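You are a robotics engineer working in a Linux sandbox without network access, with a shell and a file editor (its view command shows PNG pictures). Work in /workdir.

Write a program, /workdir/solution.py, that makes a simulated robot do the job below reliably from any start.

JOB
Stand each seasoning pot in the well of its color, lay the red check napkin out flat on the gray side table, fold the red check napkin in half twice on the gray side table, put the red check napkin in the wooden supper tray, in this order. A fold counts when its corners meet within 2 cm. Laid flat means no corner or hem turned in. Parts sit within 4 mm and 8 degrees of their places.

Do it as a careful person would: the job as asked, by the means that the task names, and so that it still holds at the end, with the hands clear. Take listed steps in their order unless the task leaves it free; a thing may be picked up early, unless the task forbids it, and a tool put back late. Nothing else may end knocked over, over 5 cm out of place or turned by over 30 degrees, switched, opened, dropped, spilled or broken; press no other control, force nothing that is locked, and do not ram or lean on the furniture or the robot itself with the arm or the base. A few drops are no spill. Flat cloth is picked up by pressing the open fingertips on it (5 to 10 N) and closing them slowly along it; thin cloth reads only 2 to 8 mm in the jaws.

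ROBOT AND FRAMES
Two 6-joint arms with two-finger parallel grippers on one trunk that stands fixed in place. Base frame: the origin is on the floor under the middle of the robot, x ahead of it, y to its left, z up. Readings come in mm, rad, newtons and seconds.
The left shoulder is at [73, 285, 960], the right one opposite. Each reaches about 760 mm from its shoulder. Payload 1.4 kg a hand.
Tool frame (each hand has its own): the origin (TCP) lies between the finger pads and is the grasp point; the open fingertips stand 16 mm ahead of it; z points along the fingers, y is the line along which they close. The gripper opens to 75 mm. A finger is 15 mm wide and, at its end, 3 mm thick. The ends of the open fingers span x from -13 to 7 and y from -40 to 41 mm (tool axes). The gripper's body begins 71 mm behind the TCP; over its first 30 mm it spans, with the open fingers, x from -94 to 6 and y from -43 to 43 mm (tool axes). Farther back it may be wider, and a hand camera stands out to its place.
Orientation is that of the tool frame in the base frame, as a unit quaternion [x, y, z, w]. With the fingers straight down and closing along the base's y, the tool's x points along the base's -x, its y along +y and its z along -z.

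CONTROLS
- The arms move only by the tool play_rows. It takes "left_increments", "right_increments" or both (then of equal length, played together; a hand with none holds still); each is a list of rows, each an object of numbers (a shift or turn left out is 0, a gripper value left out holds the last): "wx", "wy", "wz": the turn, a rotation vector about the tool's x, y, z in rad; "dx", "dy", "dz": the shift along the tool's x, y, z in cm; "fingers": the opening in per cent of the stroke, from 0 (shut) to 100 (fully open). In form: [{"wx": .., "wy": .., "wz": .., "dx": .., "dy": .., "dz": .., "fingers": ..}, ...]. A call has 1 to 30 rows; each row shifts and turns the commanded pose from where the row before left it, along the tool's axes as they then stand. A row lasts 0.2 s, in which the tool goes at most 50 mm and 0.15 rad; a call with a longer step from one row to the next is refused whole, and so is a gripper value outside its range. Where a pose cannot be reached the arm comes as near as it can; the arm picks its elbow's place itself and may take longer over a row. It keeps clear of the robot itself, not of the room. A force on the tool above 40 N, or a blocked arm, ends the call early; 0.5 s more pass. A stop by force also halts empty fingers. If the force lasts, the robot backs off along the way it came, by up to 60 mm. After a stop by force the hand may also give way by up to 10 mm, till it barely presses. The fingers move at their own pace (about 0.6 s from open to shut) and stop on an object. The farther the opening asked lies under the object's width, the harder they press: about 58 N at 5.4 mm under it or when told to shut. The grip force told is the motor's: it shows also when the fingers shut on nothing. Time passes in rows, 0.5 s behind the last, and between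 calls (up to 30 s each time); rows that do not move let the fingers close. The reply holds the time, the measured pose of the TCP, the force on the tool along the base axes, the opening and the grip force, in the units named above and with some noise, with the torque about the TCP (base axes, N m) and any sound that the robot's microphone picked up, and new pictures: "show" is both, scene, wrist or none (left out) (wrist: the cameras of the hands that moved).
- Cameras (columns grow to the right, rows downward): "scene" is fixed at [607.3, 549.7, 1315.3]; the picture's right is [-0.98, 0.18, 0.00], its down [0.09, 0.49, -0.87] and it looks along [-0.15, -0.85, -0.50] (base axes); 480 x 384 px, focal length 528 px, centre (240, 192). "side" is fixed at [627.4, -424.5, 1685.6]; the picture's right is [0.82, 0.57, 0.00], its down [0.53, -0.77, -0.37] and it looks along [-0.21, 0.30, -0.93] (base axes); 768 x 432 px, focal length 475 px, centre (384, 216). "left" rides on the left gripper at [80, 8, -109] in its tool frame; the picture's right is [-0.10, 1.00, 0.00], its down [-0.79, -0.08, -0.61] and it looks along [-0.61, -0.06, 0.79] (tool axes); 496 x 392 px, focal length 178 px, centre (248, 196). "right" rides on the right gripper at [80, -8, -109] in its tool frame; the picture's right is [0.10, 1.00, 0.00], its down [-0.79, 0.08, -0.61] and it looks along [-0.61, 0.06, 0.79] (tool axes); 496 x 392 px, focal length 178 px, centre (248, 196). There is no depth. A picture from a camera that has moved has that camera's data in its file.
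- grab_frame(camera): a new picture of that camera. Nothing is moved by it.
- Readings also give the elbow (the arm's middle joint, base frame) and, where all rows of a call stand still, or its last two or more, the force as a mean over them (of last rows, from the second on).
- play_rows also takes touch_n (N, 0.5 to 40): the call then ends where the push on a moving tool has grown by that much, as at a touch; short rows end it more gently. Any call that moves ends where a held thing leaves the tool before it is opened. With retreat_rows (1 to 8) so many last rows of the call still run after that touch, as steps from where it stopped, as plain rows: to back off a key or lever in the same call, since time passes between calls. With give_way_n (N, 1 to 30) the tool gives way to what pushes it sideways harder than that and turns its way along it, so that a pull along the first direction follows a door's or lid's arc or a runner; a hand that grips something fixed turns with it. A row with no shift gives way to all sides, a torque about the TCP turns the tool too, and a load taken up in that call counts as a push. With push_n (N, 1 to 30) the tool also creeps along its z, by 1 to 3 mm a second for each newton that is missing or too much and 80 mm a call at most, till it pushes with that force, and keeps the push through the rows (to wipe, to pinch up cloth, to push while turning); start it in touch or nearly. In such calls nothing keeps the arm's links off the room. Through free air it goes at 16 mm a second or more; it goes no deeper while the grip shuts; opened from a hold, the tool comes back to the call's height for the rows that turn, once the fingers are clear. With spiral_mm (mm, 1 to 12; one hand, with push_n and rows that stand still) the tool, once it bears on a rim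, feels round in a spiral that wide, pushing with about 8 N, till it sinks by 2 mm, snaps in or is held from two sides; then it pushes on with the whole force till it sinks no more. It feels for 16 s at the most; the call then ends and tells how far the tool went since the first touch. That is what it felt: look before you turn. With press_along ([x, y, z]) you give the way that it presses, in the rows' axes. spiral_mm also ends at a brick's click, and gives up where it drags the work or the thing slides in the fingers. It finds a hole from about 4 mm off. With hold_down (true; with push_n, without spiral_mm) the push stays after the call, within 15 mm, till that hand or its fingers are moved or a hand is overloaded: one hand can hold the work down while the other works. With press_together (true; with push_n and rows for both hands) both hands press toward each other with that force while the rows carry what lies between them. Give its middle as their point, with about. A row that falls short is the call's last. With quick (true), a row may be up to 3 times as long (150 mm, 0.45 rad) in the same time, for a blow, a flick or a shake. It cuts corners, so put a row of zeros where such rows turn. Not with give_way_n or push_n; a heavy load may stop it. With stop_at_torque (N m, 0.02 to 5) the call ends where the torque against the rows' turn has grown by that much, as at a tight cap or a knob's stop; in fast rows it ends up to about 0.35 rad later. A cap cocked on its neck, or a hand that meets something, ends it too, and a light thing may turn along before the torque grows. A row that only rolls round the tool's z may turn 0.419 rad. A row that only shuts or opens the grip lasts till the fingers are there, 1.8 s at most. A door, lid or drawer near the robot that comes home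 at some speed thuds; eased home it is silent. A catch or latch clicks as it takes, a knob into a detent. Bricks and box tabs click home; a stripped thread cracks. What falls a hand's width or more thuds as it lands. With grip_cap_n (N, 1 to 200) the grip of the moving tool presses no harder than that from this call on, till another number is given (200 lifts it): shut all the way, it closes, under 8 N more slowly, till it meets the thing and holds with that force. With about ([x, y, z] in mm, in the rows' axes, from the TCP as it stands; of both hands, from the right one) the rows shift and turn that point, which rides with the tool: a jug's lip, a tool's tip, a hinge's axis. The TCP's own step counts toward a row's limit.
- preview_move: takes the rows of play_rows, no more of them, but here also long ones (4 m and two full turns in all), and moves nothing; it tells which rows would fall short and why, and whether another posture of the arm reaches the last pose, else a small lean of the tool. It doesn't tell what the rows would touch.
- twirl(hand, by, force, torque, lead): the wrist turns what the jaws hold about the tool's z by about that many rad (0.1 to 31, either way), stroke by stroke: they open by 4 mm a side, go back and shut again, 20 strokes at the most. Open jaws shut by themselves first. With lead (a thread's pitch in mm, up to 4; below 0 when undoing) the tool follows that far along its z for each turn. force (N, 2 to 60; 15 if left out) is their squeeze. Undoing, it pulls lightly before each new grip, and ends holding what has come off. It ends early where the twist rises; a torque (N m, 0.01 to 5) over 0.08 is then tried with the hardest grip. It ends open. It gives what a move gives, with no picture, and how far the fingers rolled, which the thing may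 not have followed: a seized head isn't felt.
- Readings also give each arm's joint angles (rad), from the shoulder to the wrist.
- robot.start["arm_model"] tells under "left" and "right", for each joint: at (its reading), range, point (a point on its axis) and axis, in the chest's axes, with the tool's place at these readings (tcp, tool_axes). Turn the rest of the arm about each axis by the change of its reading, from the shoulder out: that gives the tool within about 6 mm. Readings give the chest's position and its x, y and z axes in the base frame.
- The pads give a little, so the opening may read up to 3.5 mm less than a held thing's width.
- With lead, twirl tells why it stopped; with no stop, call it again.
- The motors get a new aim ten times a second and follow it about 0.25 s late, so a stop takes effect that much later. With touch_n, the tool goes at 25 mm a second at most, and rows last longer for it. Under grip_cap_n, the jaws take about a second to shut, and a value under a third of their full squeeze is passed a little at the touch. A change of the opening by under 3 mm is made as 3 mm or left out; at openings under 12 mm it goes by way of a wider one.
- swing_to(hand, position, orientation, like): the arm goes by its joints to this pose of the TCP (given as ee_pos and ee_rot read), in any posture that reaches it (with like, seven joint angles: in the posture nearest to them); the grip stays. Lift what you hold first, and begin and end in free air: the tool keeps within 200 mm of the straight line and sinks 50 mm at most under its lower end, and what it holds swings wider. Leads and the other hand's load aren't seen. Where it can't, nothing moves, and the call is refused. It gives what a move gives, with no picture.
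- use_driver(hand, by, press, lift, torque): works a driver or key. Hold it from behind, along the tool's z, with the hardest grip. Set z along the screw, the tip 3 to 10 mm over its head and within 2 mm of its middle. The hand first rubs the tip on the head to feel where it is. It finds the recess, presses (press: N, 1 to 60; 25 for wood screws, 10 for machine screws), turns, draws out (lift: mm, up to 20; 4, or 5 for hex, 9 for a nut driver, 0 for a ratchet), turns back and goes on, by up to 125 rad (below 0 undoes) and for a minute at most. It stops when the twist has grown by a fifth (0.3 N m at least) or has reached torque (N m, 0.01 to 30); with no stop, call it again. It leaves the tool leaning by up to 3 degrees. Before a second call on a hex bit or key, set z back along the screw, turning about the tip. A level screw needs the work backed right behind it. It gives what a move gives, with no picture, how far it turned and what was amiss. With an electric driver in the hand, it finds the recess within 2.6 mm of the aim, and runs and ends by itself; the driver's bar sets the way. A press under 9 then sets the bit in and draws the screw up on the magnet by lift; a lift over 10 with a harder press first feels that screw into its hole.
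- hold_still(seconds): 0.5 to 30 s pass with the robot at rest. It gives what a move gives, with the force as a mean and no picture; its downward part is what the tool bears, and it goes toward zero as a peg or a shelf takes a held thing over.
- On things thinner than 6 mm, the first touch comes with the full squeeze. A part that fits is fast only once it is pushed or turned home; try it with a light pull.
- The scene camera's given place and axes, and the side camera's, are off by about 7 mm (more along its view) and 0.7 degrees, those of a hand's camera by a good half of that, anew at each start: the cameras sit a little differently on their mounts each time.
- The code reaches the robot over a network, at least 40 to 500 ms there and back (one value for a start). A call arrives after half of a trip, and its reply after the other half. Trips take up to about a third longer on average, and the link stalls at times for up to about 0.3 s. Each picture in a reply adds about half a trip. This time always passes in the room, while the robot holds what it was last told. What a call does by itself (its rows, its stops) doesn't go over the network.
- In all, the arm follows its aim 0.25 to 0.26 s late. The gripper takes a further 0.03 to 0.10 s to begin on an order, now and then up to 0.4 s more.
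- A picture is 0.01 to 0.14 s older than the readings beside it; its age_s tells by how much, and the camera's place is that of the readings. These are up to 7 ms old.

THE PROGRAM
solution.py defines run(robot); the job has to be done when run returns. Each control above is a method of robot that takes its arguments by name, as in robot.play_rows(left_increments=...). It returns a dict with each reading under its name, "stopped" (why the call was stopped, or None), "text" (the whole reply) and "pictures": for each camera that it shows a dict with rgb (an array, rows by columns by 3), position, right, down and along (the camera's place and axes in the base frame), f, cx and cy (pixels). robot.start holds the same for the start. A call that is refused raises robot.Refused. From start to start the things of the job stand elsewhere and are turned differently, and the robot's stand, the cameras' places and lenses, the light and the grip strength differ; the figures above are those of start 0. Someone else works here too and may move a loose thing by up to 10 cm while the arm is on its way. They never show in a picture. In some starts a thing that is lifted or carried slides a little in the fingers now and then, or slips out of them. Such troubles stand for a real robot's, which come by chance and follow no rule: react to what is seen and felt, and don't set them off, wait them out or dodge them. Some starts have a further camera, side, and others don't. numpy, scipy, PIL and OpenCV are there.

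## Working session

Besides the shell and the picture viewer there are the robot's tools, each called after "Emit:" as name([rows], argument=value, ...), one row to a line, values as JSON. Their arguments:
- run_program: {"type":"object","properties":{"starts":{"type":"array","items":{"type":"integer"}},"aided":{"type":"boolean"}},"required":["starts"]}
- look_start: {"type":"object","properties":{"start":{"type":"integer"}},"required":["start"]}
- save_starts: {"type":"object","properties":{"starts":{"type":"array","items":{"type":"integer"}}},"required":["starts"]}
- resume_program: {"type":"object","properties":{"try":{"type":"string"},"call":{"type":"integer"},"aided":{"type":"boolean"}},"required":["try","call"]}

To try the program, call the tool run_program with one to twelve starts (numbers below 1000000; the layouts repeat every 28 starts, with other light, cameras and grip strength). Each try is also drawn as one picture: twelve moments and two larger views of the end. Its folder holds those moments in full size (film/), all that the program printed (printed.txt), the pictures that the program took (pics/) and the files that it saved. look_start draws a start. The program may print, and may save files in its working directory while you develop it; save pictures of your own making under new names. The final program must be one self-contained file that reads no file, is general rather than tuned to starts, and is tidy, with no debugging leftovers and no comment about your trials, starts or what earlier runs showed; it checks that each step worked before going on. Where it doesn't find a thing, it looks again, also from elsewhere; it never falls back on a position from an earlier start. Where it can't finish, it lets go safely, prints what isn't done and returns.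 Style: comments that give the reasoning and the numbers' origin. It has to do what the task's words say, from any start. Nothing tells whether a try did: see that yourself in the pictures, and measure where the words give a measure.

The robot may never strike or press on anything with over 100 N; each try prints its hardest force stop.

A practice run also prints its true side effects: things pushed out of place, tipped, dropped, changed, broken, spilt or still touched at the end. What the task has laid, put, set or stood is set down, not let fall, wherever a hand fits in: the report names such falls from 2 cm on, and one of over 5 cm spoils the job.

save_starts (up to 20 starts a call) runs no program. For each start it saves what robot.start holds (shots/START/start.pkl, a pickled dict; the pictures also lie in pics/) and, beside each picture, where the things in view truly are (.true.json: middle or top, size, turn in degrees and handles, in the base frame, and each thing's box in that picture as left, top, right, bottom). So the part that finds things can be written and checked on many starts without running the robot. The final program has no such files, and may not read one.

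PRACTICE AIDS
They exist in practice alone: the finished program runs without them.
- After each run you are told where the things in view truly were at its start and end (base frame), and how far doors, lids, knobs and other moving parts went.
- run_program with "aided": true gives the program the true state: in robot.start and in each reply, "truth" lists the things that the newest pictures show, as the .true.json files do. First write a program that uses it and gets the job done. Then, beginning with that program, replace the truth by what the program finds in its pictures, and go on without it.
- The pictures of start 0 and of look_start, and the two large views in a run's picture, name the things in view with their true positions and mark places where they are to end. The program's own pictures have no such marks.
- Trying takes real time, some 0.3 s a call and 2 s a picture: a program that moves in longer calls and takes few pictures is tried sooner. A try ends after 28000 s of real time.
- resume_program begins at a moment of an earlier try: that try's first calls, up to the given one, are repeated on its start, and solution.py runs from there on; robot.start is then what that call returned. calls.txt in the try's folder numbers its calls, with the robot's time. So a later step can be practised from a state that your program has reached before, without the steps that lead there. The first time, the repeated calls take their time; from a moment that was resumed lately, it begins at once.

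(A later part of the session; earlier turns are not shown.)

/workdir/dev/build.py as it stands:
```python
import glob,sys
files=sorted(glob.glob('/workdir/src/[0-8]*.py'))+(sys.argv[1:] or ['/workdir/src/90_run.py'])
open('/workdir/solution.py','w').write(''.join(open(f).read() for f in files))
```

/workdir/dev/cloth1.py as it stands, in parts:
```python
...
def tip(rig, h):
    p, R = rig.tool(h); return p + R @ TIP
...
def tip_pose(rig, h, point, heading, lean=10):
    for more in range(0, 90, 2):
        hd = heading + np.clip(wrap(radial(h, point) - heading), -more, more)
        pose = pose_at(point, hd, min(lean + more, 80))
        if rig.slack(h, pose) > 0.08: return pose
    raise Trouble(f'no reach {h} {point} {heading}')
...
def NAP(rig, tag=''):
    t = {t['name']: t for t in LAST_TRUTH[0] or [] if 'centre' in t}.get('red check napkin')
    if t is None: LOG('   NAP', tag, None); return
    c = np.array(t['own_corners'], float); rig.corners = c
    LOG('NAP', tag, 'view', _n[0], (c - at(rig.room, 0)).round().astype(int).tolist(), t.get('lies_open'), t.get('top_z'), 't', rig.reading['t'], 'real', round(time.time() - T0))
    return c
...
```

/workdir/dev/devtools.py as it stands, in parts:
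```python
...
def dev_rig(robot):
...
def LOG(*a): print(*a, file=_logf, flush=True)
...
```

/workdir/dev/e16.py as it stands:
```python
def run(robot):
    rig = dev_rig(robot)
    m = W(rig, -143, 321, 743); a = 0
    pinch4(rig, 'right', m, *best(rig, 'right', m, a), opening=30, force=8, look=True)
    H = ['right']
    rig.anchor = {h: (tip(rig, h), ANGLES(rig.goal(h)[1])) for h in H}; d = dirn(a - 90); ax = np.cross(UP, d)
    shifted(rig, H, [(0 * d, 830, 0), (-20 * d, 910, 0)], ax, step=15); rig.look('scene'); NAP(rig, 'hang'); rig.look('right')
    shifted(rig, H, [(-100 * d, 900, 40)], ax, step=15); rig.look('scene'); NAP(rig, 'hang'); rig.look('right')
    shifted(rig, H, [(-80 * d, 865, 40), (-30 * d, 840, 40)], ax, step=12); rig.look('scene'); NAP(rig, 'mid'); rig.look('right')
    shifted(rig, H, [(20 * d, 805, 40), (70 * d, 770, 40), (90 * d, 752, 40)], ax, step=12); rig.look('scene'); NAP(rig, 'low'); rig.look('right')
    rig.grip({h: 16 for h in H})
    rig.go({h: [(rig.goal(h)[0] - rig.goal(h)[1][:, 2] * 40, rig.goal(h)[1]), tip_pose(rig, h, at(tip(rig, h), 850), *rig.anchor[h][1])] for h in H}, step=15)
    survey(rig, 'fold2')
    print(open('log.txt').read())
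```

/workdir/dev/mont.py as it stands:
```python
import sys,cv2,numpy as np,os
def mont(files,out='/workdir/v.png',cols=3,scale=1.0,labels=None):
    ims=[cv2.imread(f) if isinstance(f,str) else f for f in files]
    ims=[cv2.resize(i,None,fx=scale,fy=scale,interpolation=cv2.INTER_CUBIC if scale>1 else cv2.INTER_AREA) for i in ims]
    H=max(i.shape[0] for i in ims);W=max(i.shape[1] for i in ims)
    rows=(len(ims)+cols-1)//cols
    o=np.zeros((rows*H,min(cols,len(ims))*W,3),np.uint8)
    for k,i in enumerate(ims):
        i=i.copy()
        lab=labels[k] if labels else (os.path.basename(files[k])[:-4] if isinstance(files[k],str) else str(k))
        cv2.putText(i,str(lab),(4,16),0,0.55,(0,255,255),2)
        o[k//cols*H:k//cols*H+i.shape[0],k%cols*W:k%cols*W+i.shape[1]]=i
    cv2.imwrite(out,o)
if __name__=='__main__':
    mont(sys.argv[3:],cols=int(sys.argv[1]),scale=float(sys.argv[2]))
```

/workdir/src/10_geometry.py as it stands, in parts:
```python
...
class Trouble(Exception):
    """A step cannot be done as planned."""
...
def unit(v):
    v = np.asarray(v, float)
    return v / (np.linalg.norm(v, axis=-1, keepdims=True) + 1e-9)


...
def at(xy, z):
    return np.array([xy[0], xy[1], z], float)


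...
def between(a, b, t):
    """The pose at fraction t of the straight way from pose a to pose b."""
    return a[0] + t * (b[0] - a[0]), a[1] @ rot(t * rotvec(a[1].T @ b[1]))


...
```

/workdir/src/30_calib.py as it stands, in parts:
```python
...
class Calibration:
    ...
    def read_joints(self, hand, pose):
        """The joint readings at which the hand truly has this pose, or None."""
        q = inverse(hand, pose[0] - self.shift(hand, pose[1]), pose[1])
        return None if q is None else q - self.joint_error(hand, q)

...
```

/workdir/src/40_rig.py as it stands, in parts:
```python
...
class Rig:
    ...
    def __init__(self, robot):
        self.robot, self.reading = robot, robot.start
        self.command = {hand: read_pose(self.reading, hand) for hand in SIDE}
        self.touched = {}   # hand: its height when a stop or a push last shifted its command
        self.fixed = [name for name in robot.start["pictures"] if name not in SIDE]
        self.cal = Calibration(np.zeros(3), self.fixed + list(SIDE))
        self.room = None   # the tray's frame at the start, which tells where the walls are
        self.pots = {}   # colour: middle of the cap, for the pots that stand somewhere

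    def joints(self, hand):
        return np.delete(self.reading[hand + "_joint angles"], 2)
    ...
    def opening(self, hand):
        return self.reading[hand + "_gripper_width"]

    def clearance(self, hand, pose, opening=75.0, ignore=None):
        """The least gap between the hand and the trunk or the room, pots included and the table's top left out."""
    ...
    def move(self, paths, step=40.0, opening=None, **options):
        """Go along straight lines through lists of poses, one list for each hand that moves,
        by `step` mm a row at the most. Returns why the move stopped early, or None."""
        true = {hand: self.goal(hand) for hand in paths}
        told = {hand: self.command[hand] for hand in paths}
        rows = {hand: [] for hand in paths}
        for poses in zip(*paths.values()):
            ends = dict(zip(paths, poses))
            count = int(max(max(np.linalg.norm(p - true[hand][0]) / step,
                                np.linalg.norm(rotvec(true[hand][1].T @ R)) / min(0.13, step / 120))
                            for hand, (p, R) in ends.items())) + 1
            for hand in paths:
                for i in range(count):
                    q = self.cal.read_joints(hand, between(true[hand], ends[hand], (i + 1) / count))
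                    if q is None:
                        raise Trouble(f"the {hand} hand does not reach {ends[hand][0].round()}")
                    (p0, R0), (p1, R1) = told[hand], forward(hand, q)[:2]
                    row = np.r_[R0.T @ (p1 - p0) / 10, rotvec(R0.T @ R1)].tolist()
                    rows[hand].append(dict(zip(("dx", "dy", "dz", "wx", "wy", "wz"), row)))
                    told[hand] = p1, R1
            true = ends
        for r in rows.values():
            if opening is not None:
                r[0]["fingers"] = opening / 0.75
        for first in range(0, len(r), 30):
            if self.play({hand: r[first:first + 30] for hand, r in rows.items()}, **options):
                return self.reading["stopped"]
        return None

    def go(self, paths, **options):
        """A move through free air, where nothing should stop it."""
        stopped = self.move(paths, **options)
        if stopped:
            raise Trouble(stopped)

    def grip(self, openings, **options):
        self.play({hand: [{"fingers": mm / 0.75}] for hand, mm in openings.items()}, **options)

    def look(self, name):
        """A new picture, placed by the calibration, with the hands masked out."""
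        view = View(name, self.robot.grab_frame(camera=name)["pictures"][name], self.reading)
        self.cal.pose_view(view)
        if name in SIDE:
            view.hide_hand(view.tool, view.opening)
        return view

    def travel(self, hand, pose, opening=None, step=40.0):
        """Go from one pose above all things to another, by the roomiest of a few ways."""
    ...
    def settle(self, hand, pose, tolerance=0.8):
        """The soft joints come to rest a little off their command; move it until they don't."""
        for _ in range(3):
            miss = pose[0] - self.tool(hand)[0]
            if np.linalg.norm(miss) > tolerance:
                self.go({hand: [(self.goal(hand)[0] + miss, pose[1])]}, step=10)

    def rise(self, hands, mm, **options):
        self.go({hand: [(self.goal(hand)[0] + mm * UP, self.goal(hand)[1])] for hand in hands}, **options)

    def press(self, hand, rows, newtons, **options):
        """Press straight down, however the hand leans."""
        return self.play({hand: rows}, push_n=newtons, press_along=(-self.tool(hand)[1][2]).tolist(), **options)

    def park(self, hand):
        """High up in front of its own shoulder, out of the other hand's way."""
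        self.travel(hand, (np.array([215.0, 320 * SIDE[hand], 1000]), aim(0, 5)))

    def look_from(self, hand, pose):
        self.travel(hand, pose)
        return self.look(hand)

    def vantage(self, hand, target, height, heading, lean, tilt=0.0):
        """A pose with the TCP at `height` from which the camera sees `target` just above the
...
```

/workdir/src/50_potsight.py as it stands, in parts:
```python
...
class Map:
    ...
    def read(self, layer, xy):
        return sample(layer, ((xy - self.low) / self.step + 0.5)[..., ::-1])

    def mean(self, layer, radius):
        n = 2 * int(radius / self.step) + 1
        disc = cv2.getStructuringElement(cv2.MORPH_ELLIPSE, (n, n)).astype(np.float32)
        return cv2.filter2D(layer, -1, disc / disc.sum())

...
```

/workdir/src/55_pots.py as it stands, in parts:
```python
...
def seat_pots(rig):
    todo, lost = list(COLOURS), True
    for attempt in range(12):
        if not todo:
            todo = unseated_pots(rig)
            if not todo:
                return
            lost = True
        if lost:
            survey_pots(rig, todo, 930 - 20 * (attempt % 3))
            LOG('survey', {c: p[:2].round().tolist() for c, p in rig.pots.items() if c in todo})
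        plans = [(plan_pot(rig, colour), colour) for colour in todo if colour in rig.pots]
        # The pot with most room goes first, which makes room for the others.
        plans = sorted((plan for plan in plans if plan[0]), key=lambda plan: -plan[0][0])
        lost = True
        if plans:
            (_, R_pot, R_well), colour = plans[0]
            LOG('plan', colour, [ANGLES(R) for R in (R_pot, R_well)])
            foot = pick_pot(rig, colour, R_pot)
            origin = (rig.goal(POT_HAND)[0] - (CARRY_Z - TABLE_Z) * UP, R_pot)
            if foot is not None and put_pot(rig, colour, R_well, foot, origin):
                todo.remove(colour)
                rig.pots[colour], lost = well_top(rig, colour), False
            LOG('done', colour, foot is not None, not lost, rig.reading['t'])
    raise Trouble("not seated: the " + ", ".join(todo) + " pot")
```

View /workdir/v.png

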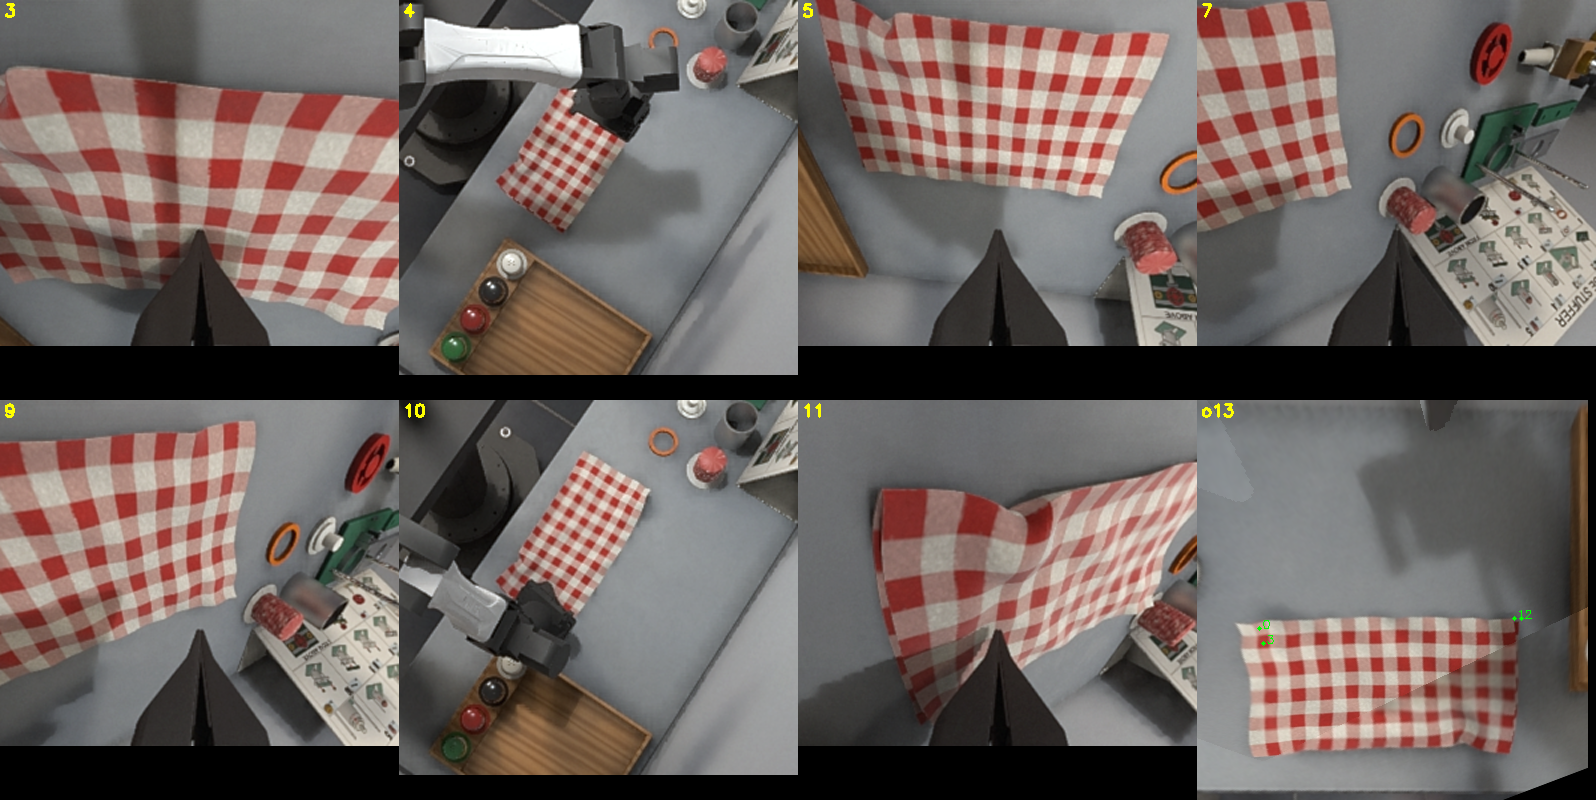

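```bash
cd /workdir && sed -i "s/opening=30, force=8, look=True)/opening=56, force=7, look=True, n=5)/" dev/e16.py && python3 dev/build.py dev/devtools.py dev/cloth1.py dev/e16.py
```

```text
(no output)
```

Emit:
resume_program(try="032_start2", call=278, aided=true)

```text
start 2: the program ran to its end; ended at 501 s after 31 calls; force stops 0; side effects: none; picture: runs/034_start2/film.png
truly, at the start (base frame, mm): white seasoning pot middle [329.0, -428.0, 768.0], turned -112.0 degrees; black seasoning pot middle [310.0, -197.0, 768.0], turned -134.0 degrees; red seasoning pot middle [338.0, -493.0, 768.0], turned 104.0 degrees; green seasoning pot middle [311.0, -328.0, 768.0], turned 124.0 degrees; red check napkin middle [563.0, -46.0, 759.0], its own corners [[503.0, -40.0, 743.0], [545.0, -116.0, 741.0], [611.0, -105.0, 741.0], [561.0, 63.0, 741.0]], 21% lying open; gray side table top [485.0, 65.0, 740.0], turned -90.0 degrees; wooden supper tray top [557.0, -380.0, 745.0], turned -90.0 degrees; wooden supper tray middle [530.0, -380.0, 752.0], turned -90.0 degrees; piston ring middle [420.0, 170.0, 744.0], turned -90.0 degrees; roll of ground lamb middle [510.0, 167.0, 777.0], turned -90.0 degrees; small ceramic coaster middle [510.0, 167.0, 743.0], turned 0.0 degrees; piston middle [425.0, 255.0, 757.0], turned -90.0 degrees; hand wheel middle [347.0, 285.0, 747.0], turned -90.0 degrees; stuffer barrel middle [510.0, 249.0, 782.0], turned -90.0 degrees
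truly, at the end (base frame, mm): white seasoning pot middle [420.0, -299.0, 774.0], turned -112.0 degrees; black seasoning pot middle [419.0, -353.0, 774.0], turned -135.0 degrees; red seasoning pot middle [418.0, -407.0, 774.0], turned 178.0 degrees; green seasoning pot middle [420.0, -461.0, 774.0], turned 123.0 degrees; red check napkin middle [394.0, -92.0, 749.0], its own corners [[465.0, -25.0, 755.0], [411.0, -62.0, 742.0], [455.0, -19.0, 741.0], [457.0, -28.0, 748.0]], 25% lying open; gray side table top [485.0, 65.0, 740.0], turned -90.0 degrees; wooden supper tray top [557.0, -380.0, 745.0], turned -90.0 degrees; hand wheel middle [347.0, 285.0, 747.0], turned -90.0 degrees; stuffing nozzle middle [350.0, 382.0, 750.0], turned 0.0 degrees; spindle middle [355.0, 490.0, 784.0], turned 0.0 degrees; spindle holder middle [355.0, 490.0, 755.0], turned -90.0 degrees; piston middle [425.0, 255.0, 757.0], turned -90.0 degrees; piston ring middle [420.0, 170.0, 744.0], turned -90.0 degrees; stuffer base middle [473.0, 385.0, 820.0], turned -90.0 degrees; brass nut middle [333.0, 557.0, 747.0], turned 0.0 degrees; stuffer barrel middle [510.0, 249.0, 782.0], turned -90.0 degrees
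   pinch right [391. -61.] hd 0 lean 12 near [ 0.3 -0.3  4.3] pressed [-0.3  0.2 -0. ] [-0.6, -0.5, 9.2] shut [2.2 1.4 0.8] w 2.2 t 472.5
   path [(115, np.float64(0.37))]
NAP hang view 4 [[-74, 359, 776], [-97, 326, 779], [-77, 329, 767], [-84, 341, 765]] 0.08 919.0 t 476.0 real 26
   path [(99, np.float64(1.13))]
NAP hang view 6 [[-85, 427, 765], [-121, 413, 764], [-108, 404, 754], [-106, 422, 754]] 0.09 907.0 t 478.9 real 34
   path [(114, np.float64(1.05))]
NAP mid view 8 [[-77, 434, 741], [-125, 398, 741], [-96, 393, 743], [-97, 419, 740]] 0.18 849.0 t 482.2 real 41
   path [(41, np.float64(0.91))]
NAP low view 10 [[-68, 356, 755], [-123, 320, 741], [-79, 363, 741], [-78, 353, 748]] 0.24 766.0 t 486.7 real 52
NAP fold2 view 13 [[-69, 357, 755], [-123, 320, 742], [-79, 363, 741], [-77, 354, 748]] 0.25 765.0 t 497.9 real 63
```

```bash
cd /workdir/dev && python3 pv.py 034_start2 2,3,5,7,9,10,11,o13
```

```text
(no output)
```

View /workdir/v.png

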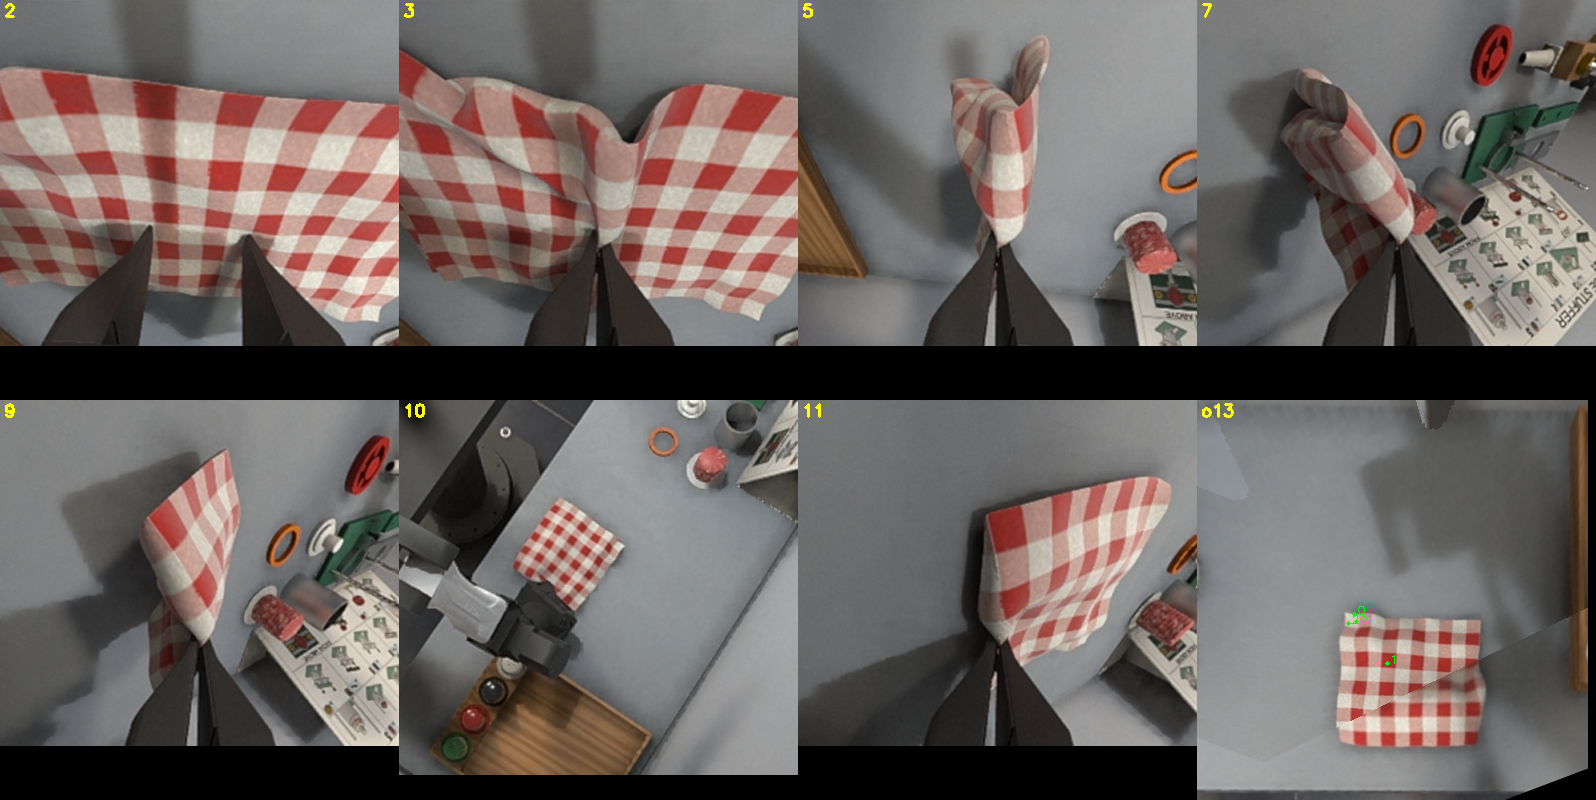

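```bash
cd /workdir && cat > dev/e17.py <<'EOF'
def close(rig, c, hd=0, tag=''):
    rig.look_from('right', rig.vantage('right', at(c, 742), 800, hd, 25)); return NAP(rig, tag)
def run(robot):
    rig = dev_rig(robot)
    rig.look('scene'); c = NAP(rig, 'start') + [3, 0, 0]; m = c.mean(0); h = 'right'
    for i in (1, 2, 3): close(rig, c[i], (20, 40, 50)[i - 1])
    rig.grip({h: 0})
    for i, z in ((3, 746), (1, 746)):
        d = unit(at(c[i] - m, 0)); hd = 45 if i == 3 else 0
        rig.travel(h, tip_pose(rig, h, at(c[i] - 50 * d, 800), hd, 10))
        rig.go({h: [tip_pose(rig, h, at(c[i] - 50 * d, z), hd, 10)]}, step=10); rig.settle(h, tip_pose(rig, h, at(c[i] - 50 * d, z), hd, 10))
        LOG(tip(rig, h))
        rig.go({h: [tip_pose(rig, h, at(c[i] + 35 * d, z), hd, 10)]}, step=6); LOG(tip(rig, h))
        rig.rise([h], 50)
        close(rig, c[i], (20, 40, 50)[i - 1], f'swept{i}')
    print(open('log.txt').read())
EOF
python3 dev/build.py dev/devtools.py dev/cloth1.py dev/e17.py
```

```text
(no output)
```

Emit:
resume_program(try="026_start2", call=237, aided=true)

```text
start 2: the program crashed; ended at 408 s after 24 calls; force stops 0; side effects: none; picture: runs/035_start2/film.png
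truly, at the start (base frame, mm): white seasoning pot middle [329.0, -428.0, 768.0], turned -112.0 degrees; black seasoning pot middle [310.0, -197.0, 768.0], turned -134.0 degrees; red seasoning pot middle [338.0, -493.0, 768.0], turned 104.0 degrees; green seasoning pot middle [311.0, -328.0, 768.0], turned 124.0 degrees; red check napkin middle [563.0, -46.0, 759.0], its own corners [[503.0, -40.0, 743.0], [545.0, -116.0, 741.0], [611.0, -105.0, 741.0], [561.0, 63.0, 741.0]], 21% lying open; gray side table top [485.0, 65.0, 740.0], turned -90.0 degrees; wooden supper tray top [557.0, -380.0, 745.0], turned -90.0 degrees; wooden supper tray middle [530.0, -380.0, 752.0], turned -90.0 degrees; piston ring middle [420.0, 170.0, 744.0], turned -90.0 degrees; roll of ground lamb middle [510.0, 167.0, 777.0], turned -90.0 degrees; small ceramic coaster middle [510.0, 167.0, 743.0], turned 0.0 degrees; piston middle [425.0, 255.0, 757.0], turned -90.0 degrees; hand wheel middle [347.0, 285.0, 747.0], turned -90.0 degrees; stuffer barrel middle [510.0, 249.0, 782.0], turned -90.0 degrees
truly, at the end (base frame, mm): white seasoning pot middle [420.0, -299.0, 774.0], turned -112.0 degrees; black seasoning pot middle [419.0, -353.0, 774.0], turned -135.0 degrees; red seasoning pot middle [418.0, -407.0, 774.0], turned 178.0 degrees; green seasoning pot middle [420.0, -461.0, 774.0], turned 123.0 degrees; red check napkin middle [426.0, -22.0, 742.0], its own corners [[566.0, 117.0, 753.0], [570.0, -161.0, 750.0], [278.0, -169.0, 743.0], [289.0, 122.0, 758.0]], 98% lying open; gray side table top [485.0, 65.0, 740.0], turned -90.0 degrees; wooden supper tray top [557.0, -380.0, 745.0], turned -90.0 degrees; wooden supper tray middle [530.0, -380.0, 752.0], turned -90.0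 degrees; hand wheel middle [347.0, 285.0, 747.0], turned -90.0 degrees; stuffing nozzle middle [350.0, 382.0, 750.0], turned 0.0 degrees; spindle middle [355.0, 490.0, 784.0], turned 0.0 degrees; spindle holder middle [355.0, 490.0, 755.0], turned -90.0 degrees; piston middle [425.0, 255.0, 757.0], turned -90.0 degrees; piston ring middle [420.0, 170.0, 744.0], turned -90.0 degrees; stuffer base middle [473.0, 385.0, 820.0], turned -90.0 degrees; brass nut middle [333.0, 557.0, 747.0], turned 0.0 degrees
Traceback (most recent call last):
  File "solution.py", line 1329, in run
    rig.rise([h], 50)
    ~~~~~~~~^^^^^^^^^
  File "solution.py", line 632, in rise
    self.go({hand: [(self.goal(hand)[0] + mm * UP, self.goal(hand)[1])] for hand in hands}, **options)
    ~~~~~~~^^^^^^^^^^^^^^^^^^^^^^^^^^^^^^^^^^^^^^^^^^^^^^^^^^^^^^^^^^^^^^^^^^^^^^^^^^^^^^^^^^^^^^^^^^^
  File "solution.py", line 585, in go
    raise Trouble(stopped)
<run_path>.Trouble: stopped in row 2 (right hand): the arm was blocked; the commanded pose is now the measured one
```

```bash
cd /workdir/dev && python3 pv.py 035_start2 2,3,4,6,5 3
```

```text
Traceback (most recent call last):
  File "/workdir/dev/pv.py", line 18, in <module>
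    v=V(int(a));im=bgr(v.image*1.2)
  File "/workdir/dev/pv.py", line 13, in V
    def V(n): return load_view(glob.glob(f'{d}/views/{n:03d}_*.pkl')[0])
                               ~~~~~~~~~~~~~~~~~~~~~~~~~~~~~~~~~~~~~^^^
IndexError: list index out of range
```

View /workdir/v.png

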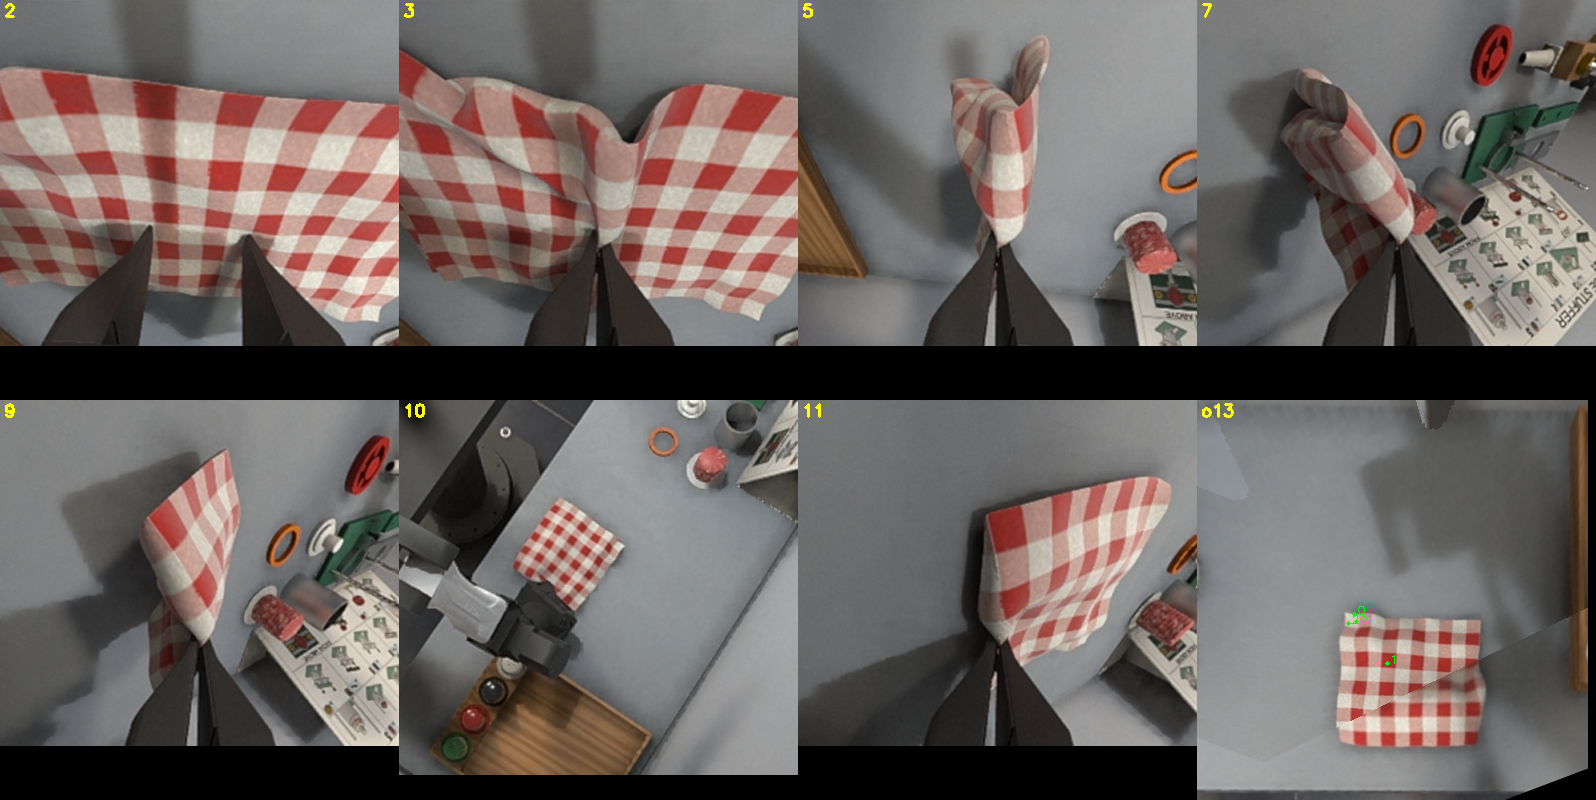

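```bash
cd /workdir/dev && cat ../runs/035_start2/log.txt; python3 pv.py 035_start2 2,3,4 3; python3 - <<'EOF'
import cv2,glob
from mont import mont
fs=sorted(glob.glob('/workdir/runs/035_start2/film/*.png'));a=cv2.imread('/workdir/v.png')
ims=[cv2.imread(f) for f in fs[-3:]];print(fs[-3:],ims[0].shape)
import numpy as np
b=np.hstack([cv2.resize(i,(400,320)) for i in ims]);a=cv2.resize(a,(1200,a.shape[0]));cv2.imwrite('/workdir/v.png',np.vstack([a,b]))
EOF
```

```text
NAP start view 1 [[64, 454, 748], [69, 184, 753], [-224, 177, 743], [-204, 465, 758]] 0.96 758.0 t 371.8 real 1
NAP  view 2 [[64, 454, 748], [69, 184, 753], [-224, 177, 743], [-204, 465, 758]] 0.96 758.0 t 375.5 real 4
NAP  view 3 [[64, 454, 748], [69, 184, 753], [-224, 177, 743], [-204, 465, 758]] 0.96 758.0 t 378.3 real 6
NAP  view 4 [[64, 454, 748], [69, 184, 753], [-224, 177, 743], [-204, 465, 758]] 0.96 758.0 t 381.1 real 8
[365.8  46.  745.5]
[305.8 112.2 746.9]
NAP swept3 view 5 [[32, 499, 753], [36, 222, 753], [-256, 213, 743], [-245, 504, 758]] 0.98 758.0 t 395.6 real 22
[ 570.  -163.8  745.5]
[ 629.7 -215.3  745.3]
   STOP ['right'] stopped in row 2 (right hand): the arm was blocked; the commanded pose is now the measured 408.1
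['/workdir/runs/035_start2/film/09_393s.png', '/workdir/runs/035_start2/film/10_408s.png', '/workdir/runs/035_start2/film/11_408s.png'] (400, 640, 3)
```

View /workdir/v.png

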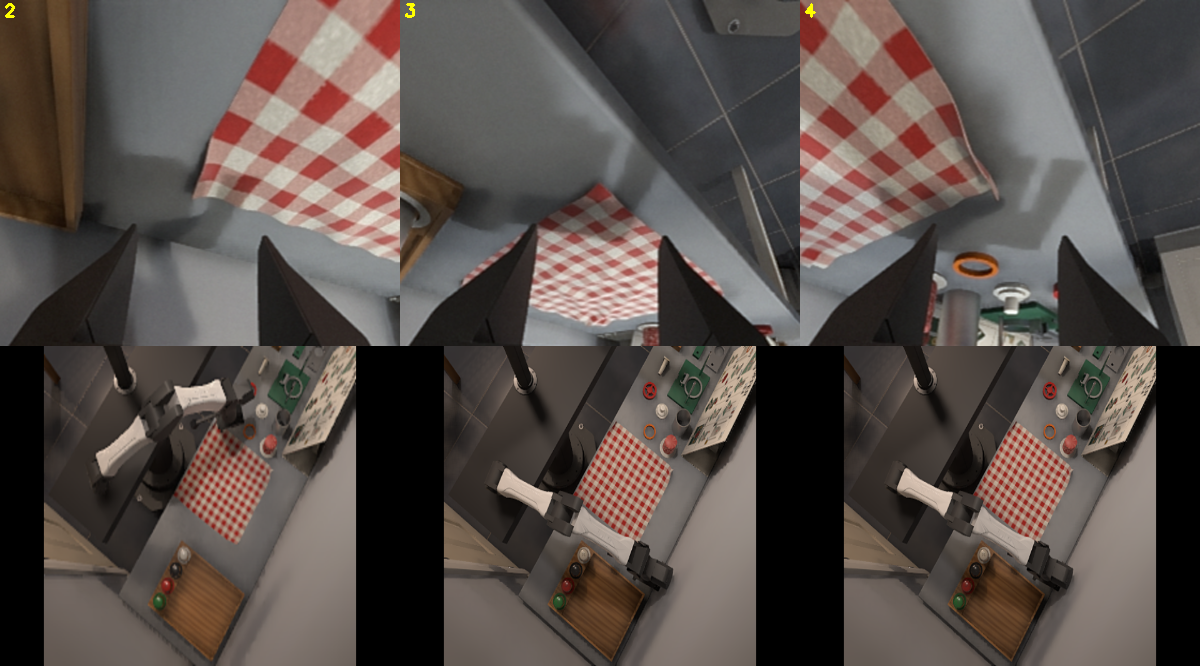

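```bash
cd /workdir && python3 - <<'EOF'
p='src/40_rig.py';s=open(p).read()
s=s.replace('''        self.pots = {}   # colour: middle of the cap, for the pots that stand somewhere
''','''        self.pots = {}   # colour: middle of the cap, for the pots that stand somewhere
        self.handled = None   # the colour of the pot that the fingers are meant to touch
''')
s=s.replace('''        rows = {hand: [] for hand in paths}
        for poses in zip(*paths.values()):''','''        rows = {hand: [] for hand in paths}
        width = {hand: self.opening(hand) if opening is None else opening for hand in paths}
        least = {hand: min(0, self.clearance(hand, true[hand], width[hand], self.handled) - 1) for hand in paths}
        for poses in zip(*paths.values()):''')
s=s.replace('''                    q = self.cal.read_joints(hand, between(true[hand], ends[hand], (i + 1) / count))
                    if q is None:
                        raise Trouble(f"the {hand} hand does not reach {ends[hand][0].round()}")
''','''                    pose = between(true[hand], ends[hand], (i + 1) / count)
                    q = self.cal.read_joints(hand, pose)
                    if q is None or self.clearance(hand, pose, width[hand], self.handled) < least[hand]:
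                        raise Trouble(f"the {hand} hand has no way to {ends[hand][0].round()}")
''')
open(p,'w').write(s)
p='src/55_pots.py';s=open(p).read()
s=s.replace('''            (_, R_pot, R_well), colour = plans[0]
''','''            (_, R_pot, R_well), colour = plans[0]
            rig.handled = colour
''')
open(p,'w').write(s)
EOF
cat > dev/e17.py <<'EOF'
def close(rig, h, c, hd=0, tag=''):
    rig.look_from(h, rig.vantage(h, at(c, 742), 790, hd, 15)); return NAP(rig, tag)
def run(robot):
    rig = dev_rig(robot)
    rig.look('scene'); c = NAP(rig, 'start') + [3, 0, 0]; m = c.mean(0)
    for h, i, hd, l in (('left', 3, -45, 5), ('right', 1, 15, 30)):
        rig.grip({h: 0})
        d = unit(at(c[i] - m, 0))
        P = lambda s, z: tip_pose(rig, h, at(c[i] + s * d, z), hd, l)
        for end in (2, 10):
            rig.travel(h, P(-25, 800))
            rig.go({h: [P(-25, 755)]}, step=10); rig.settle(h, P(-25, 755))
            rig.go({h: [P(end, 749)]}, step=6); LOG(tip(rig, h))
            rig.press(h, [{}] * 6, 4); LOG(tip(rig, h)); rig.look(h); NAP(rig, 'pressed')
            rig.rise([h], 50); rig.look(h); NAP(rig, f'after{i}')
        rig.robot.hold_still(seconds=10); rig.look(h); NAP(rig, f'later{i}')
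        rig.rise([h], 80); rig.park(h)
    print(open('log.txt').read())
EOF
python3 dev/build.py dev/devtools.py dev/cloth1.py dev/e17.py
```

```text
(no output)
```

Emit:
resume_program(try="026_start2", call=237, aided=true)

```text
start 2: the program ran to its end; ended at 451 s after 46 calls; force stops 0; side effects: none; picture: runs/036_start2/film.png
truly, at the start (base frame, mm): white seasoning pot middle [329.0, -428.0, 768.0], turned -112.0 degrees; black seasoning pot middle [310.0, -197.0, 768.0], turned -134.0 degrees; red seasoning pot middle [338.0, -493.0, 768.0], turned 104.0 degrees; green seasoning pot middle [311.0, -328.0, 768.0], turned 124.0 degrees; red check napkin middle [563.0, -46.0, 759.0], its own corners [[503.0, -40.0, 743.0], [545.0, -116.0, 741.0], [611.0, -105.0, 741.0], [561.0, 63.0, 741.0]], 21% lying open; gray side table top [485.0, 65.0, 740.0], turned -90.0 degrees; wooden supper tray top [557.0, -380.0, 745.0], turned -90.0 degrees; wooden supper tray middle [530.0, -380.0, 752.0], turned -90.0 degrees; piston ring middle [420.0, 170.0, 744.0], turned -90.0 degrees; roll of ground lamb middle [510.0, 167.0, 777.0], turned -90.0 degrees; small ceramic coaster middle [510.0, 167.0, 743.0], turned 0.0 degrees; piston middle [425.0, 255.0, 757.0], turned -90.0 degrees; hand wheel middle [347.0, 285.0, 747.0], turned -90.0 degrees; stuffer barrel middle [510.0, 249.0, 782.0], turned -90.0 degrees
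truly, at the end (base frame, mm): white seasoning pot middle [420.0, -299.0, 774.0], turned -112.0 degrees; black seasoning pot middle [419.0, -353.0, 774.0], turned -135.0 degrees; red seasoning pot middle [418.0, -407.0, 774.0], turned 178.0 degrees; green seasoning pot middle [420.0, -461.0, 774.0], turned 123.0 degrees; red check napkin middle [461.0, -61.0, 742.0], its own corners [[598.0, 72.0, 748.0], [606.0, -199.0, 749.0], [311.0, -206.0, 743.0], [324.0, 85.0, 753.0]], 96% lying open; gray side table top [485.0, 65.0, 740.0], turned -90.0 degrees; wooden supper tray top [557.0, -380.0, 745.0], turned -90.0 degrees; hand wheel middle [347.0, 285.0, 747.0], turned -90.0 degrees; stuffing nozzle middle [350.0, 382.0, 750.0], turned 0.0 degrees; spindle holder middle [355.0, 490.0, 755.0], turned -90.0 degrees; piston middle [425.0, 255.0, 757.0], turned -90.0 degrees; piston ring middle [420.0, 170.0, 744.0], turned -90.0 degrees; stuffer base middle [473.0, 385.0, 820.0], turned -90.0 degrees; stuffer barrel middle [510.0, 249.0, 782.0], turned -90.0 degrees; wooden supper tray middle [530.0, -380.0, 752.0], turned -90.0 degrees; roll of ground lamb middle [510.0, 167.0, 777.0], turned -90.0 degrees
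NAP start view 1 [[64, 454, 748], [69, 184, 753], [-224, 177, 743], [-204, 465, 758]] 0.96 758.0 t 371.8 real 1
[330.3  83.1 749.5]
[331.4  82.6 742.8]
NAP pressed view 2 [[64, 454, 748], [69, 184, 753], [-224, 177, 743], [-215, 467, 745]] 0.96 753.0 t 382.8 real 9
NAP after3 view 3 [[64, 454, 748], [69, 184, 753], [-224, 177, 743], [-210, 467, 753]] 0.96 753.0 t 384.4 real 11
[325.3  91.1 749.9]
[325.7  90.4 743.7]
NAP pressed view 4 [[64, 454, 748], [69, 184, 753], [-224, 177, 743], [-214, 467, 747]] 0.96 753.0 t 393.3 real 18
NAP after3 view 5 [[64, 454, 748], [69, 184, 753], [-224, 177, 743], [-210, 467, 753]] 0.96 753.0 t 394.9 real 20
NAP later3 view 6 [[64, 454, 748], [69, 184, 753], [-224, 177, 743], [-210, 467, 753]] 0.96 753.0 t 394.9 real 24
[ 604.2 -192.7  748.6]
[ 608.1 -192.1  743.8]
NAP pressed view 7 [[64, 454, 748], [73, 181, 740], [-223, 176, 743], [-210, 467, 753]] 0.96 753.0 t 424.0 real 35
NAP after1 view 8 [[64, 454, 748], [72, 183, 749], [-223, 176, 743], [-210, 467, 753]] 0.96 753.0 t 425.5 real 37
[ 613.  -204.4  750.9]
[ 612.5 -204.7  742.7]
NAP pressed view 9 [[64, 454, 748], [72, 182, 747], [-223, 176, 743], [-210, 467, 753]] 0.96 753.0 t 433.5 real 43
NAP after1 view 10 [[64, 454, 748], [72, 183, 749], [-223, 176, 743], [-210, 467, 753]] 0.96 753.0 t 435.0 real 45
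NAP later1 view 11 [[64, 454, 748], [72, 183, 749], [-223, 176, 743], [-210, 467, 753]] 0.96 753.0 t 435.0 real 50
```

```bash
cd /workdir/dev && python3 pv.py 036_start2 2,3,4,5,7,8,9,10
```

```text
(no output)
```

View /workdir/v.png

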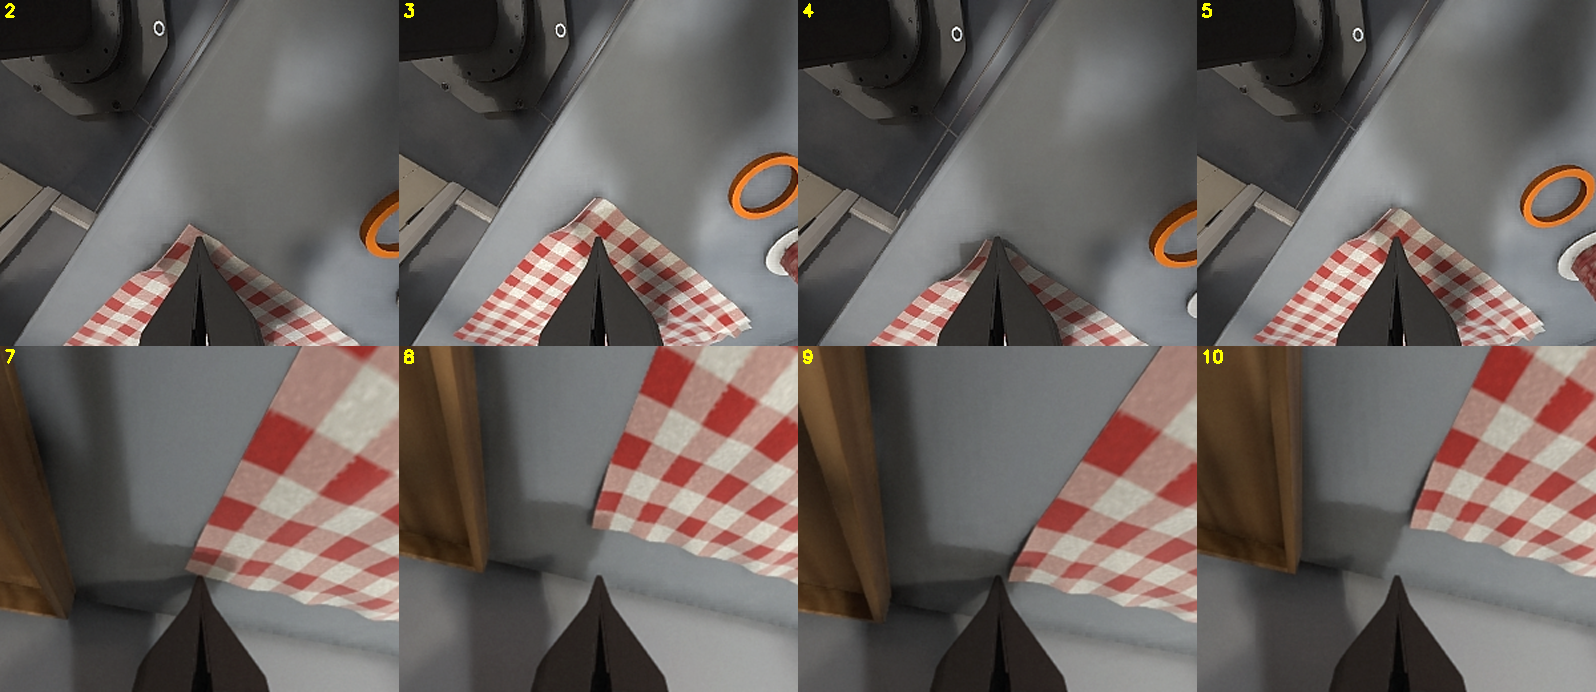

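```bash
cd /workdir/dev && python3 states.py 023 1,2,7,16 0.72; grep -h "NAP [oth][nwe]" ../runs/023_start{1,2,7,16}/log.txt | cut -c1-130
```

```text
NAP heap view 35 [[-109, 259, 745], [-60, 179, 741], [14, 235, 741], [-49, 402, 741]] 0.24 799.0 t 144.2 real 110
NAP one view 38 [[63, 266, 769], [21, 187, 741], [76, 243, 741], [46, 296, 741]] 0.2 796.0 t 185.2 real 182
NAP two0 view 41 [[-187, 307, 741], [-188, 194, 743], [-28, 373, 745], [-265, 389, 744]] 0.46 780.0 t 242.4 real 296
NAP two1 view 44 [[-15, 356, 744], [-24, 250, 758], [-223, 232, 755], [-241, 442, 745]] 0.51 780.0 t 290.3 real 362
NAP two2 view 47 [[-3, 410, 741], [-248, 428, 749], [-203, 219, 750], [-88, 255, 742]] 0.61 769.0 t 342.6 real 433
NAP heap view 35 [[-31, 343, 743], [11, 267, 741], [77, 278, 741], [27, 446, 741]] 0.21 790.0 t 164.8 real 114
NAP one view 38 [[-89, 276, 750], [-10, 166, 748], [32, 198, 741], [-7, 351, 741]] 0.27 792.0 t 206.8 real 180
NAP two0 view 41 [[-216, 282, 741], [-281, 250, 714], [-82, 212, 743], [-253, 427, 743]] 0.33 782.0 t 258.6 real 267
NAP two1 view 44 [[-37, 506, 741], [6, 221, 746], [-231, 202, 768], [-219, 463, 745]] 0.8 771.0 t 308.7 real 336
NAP heap view 35 [[-88, 301, 741], [-65, 204, 741], [35, 262, 741], [3, 399, 741]] 0.22 803.0 t 164.2 real 117
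NAP one view 38 [[114, 245, 780], [30, 208, 750], [-66, 288, 749], [7, 315, 748]] 0.25 788.0 t 211.7 real 205
NAP two0 view 41 [[-90, 205, 742], [-220, 241, 742], [-213, 430, 768], [7, 320, 742]] 0.59 776.0 t 264.5 real 288
NAP heap view 43 [[-65, 373, 741], [-49, 271, 741], [59, 324, 743], [-16, 489, 741]] 0.25 807.0 t 182.0 real 132
NAP one view 46 [[-93, 331, 741], [7, 196, 741], [11, 199, 741], [-74, 436, 740]] 0.34 780.0 t 218.3 real 178
NAP two0 view 49 [[-84, 315, 751], [-231, 155, 741], [-74, 254, 744], [-245, 472, 752]] 0.44 773.0 t 271.6 real 263
NAP two1 view 52 [[-24, 452, 743], [-9, 218, 755], [-212, 194, 751], [-215, 466, 741]] 0.69 781.0 t 324.1 real 340
```

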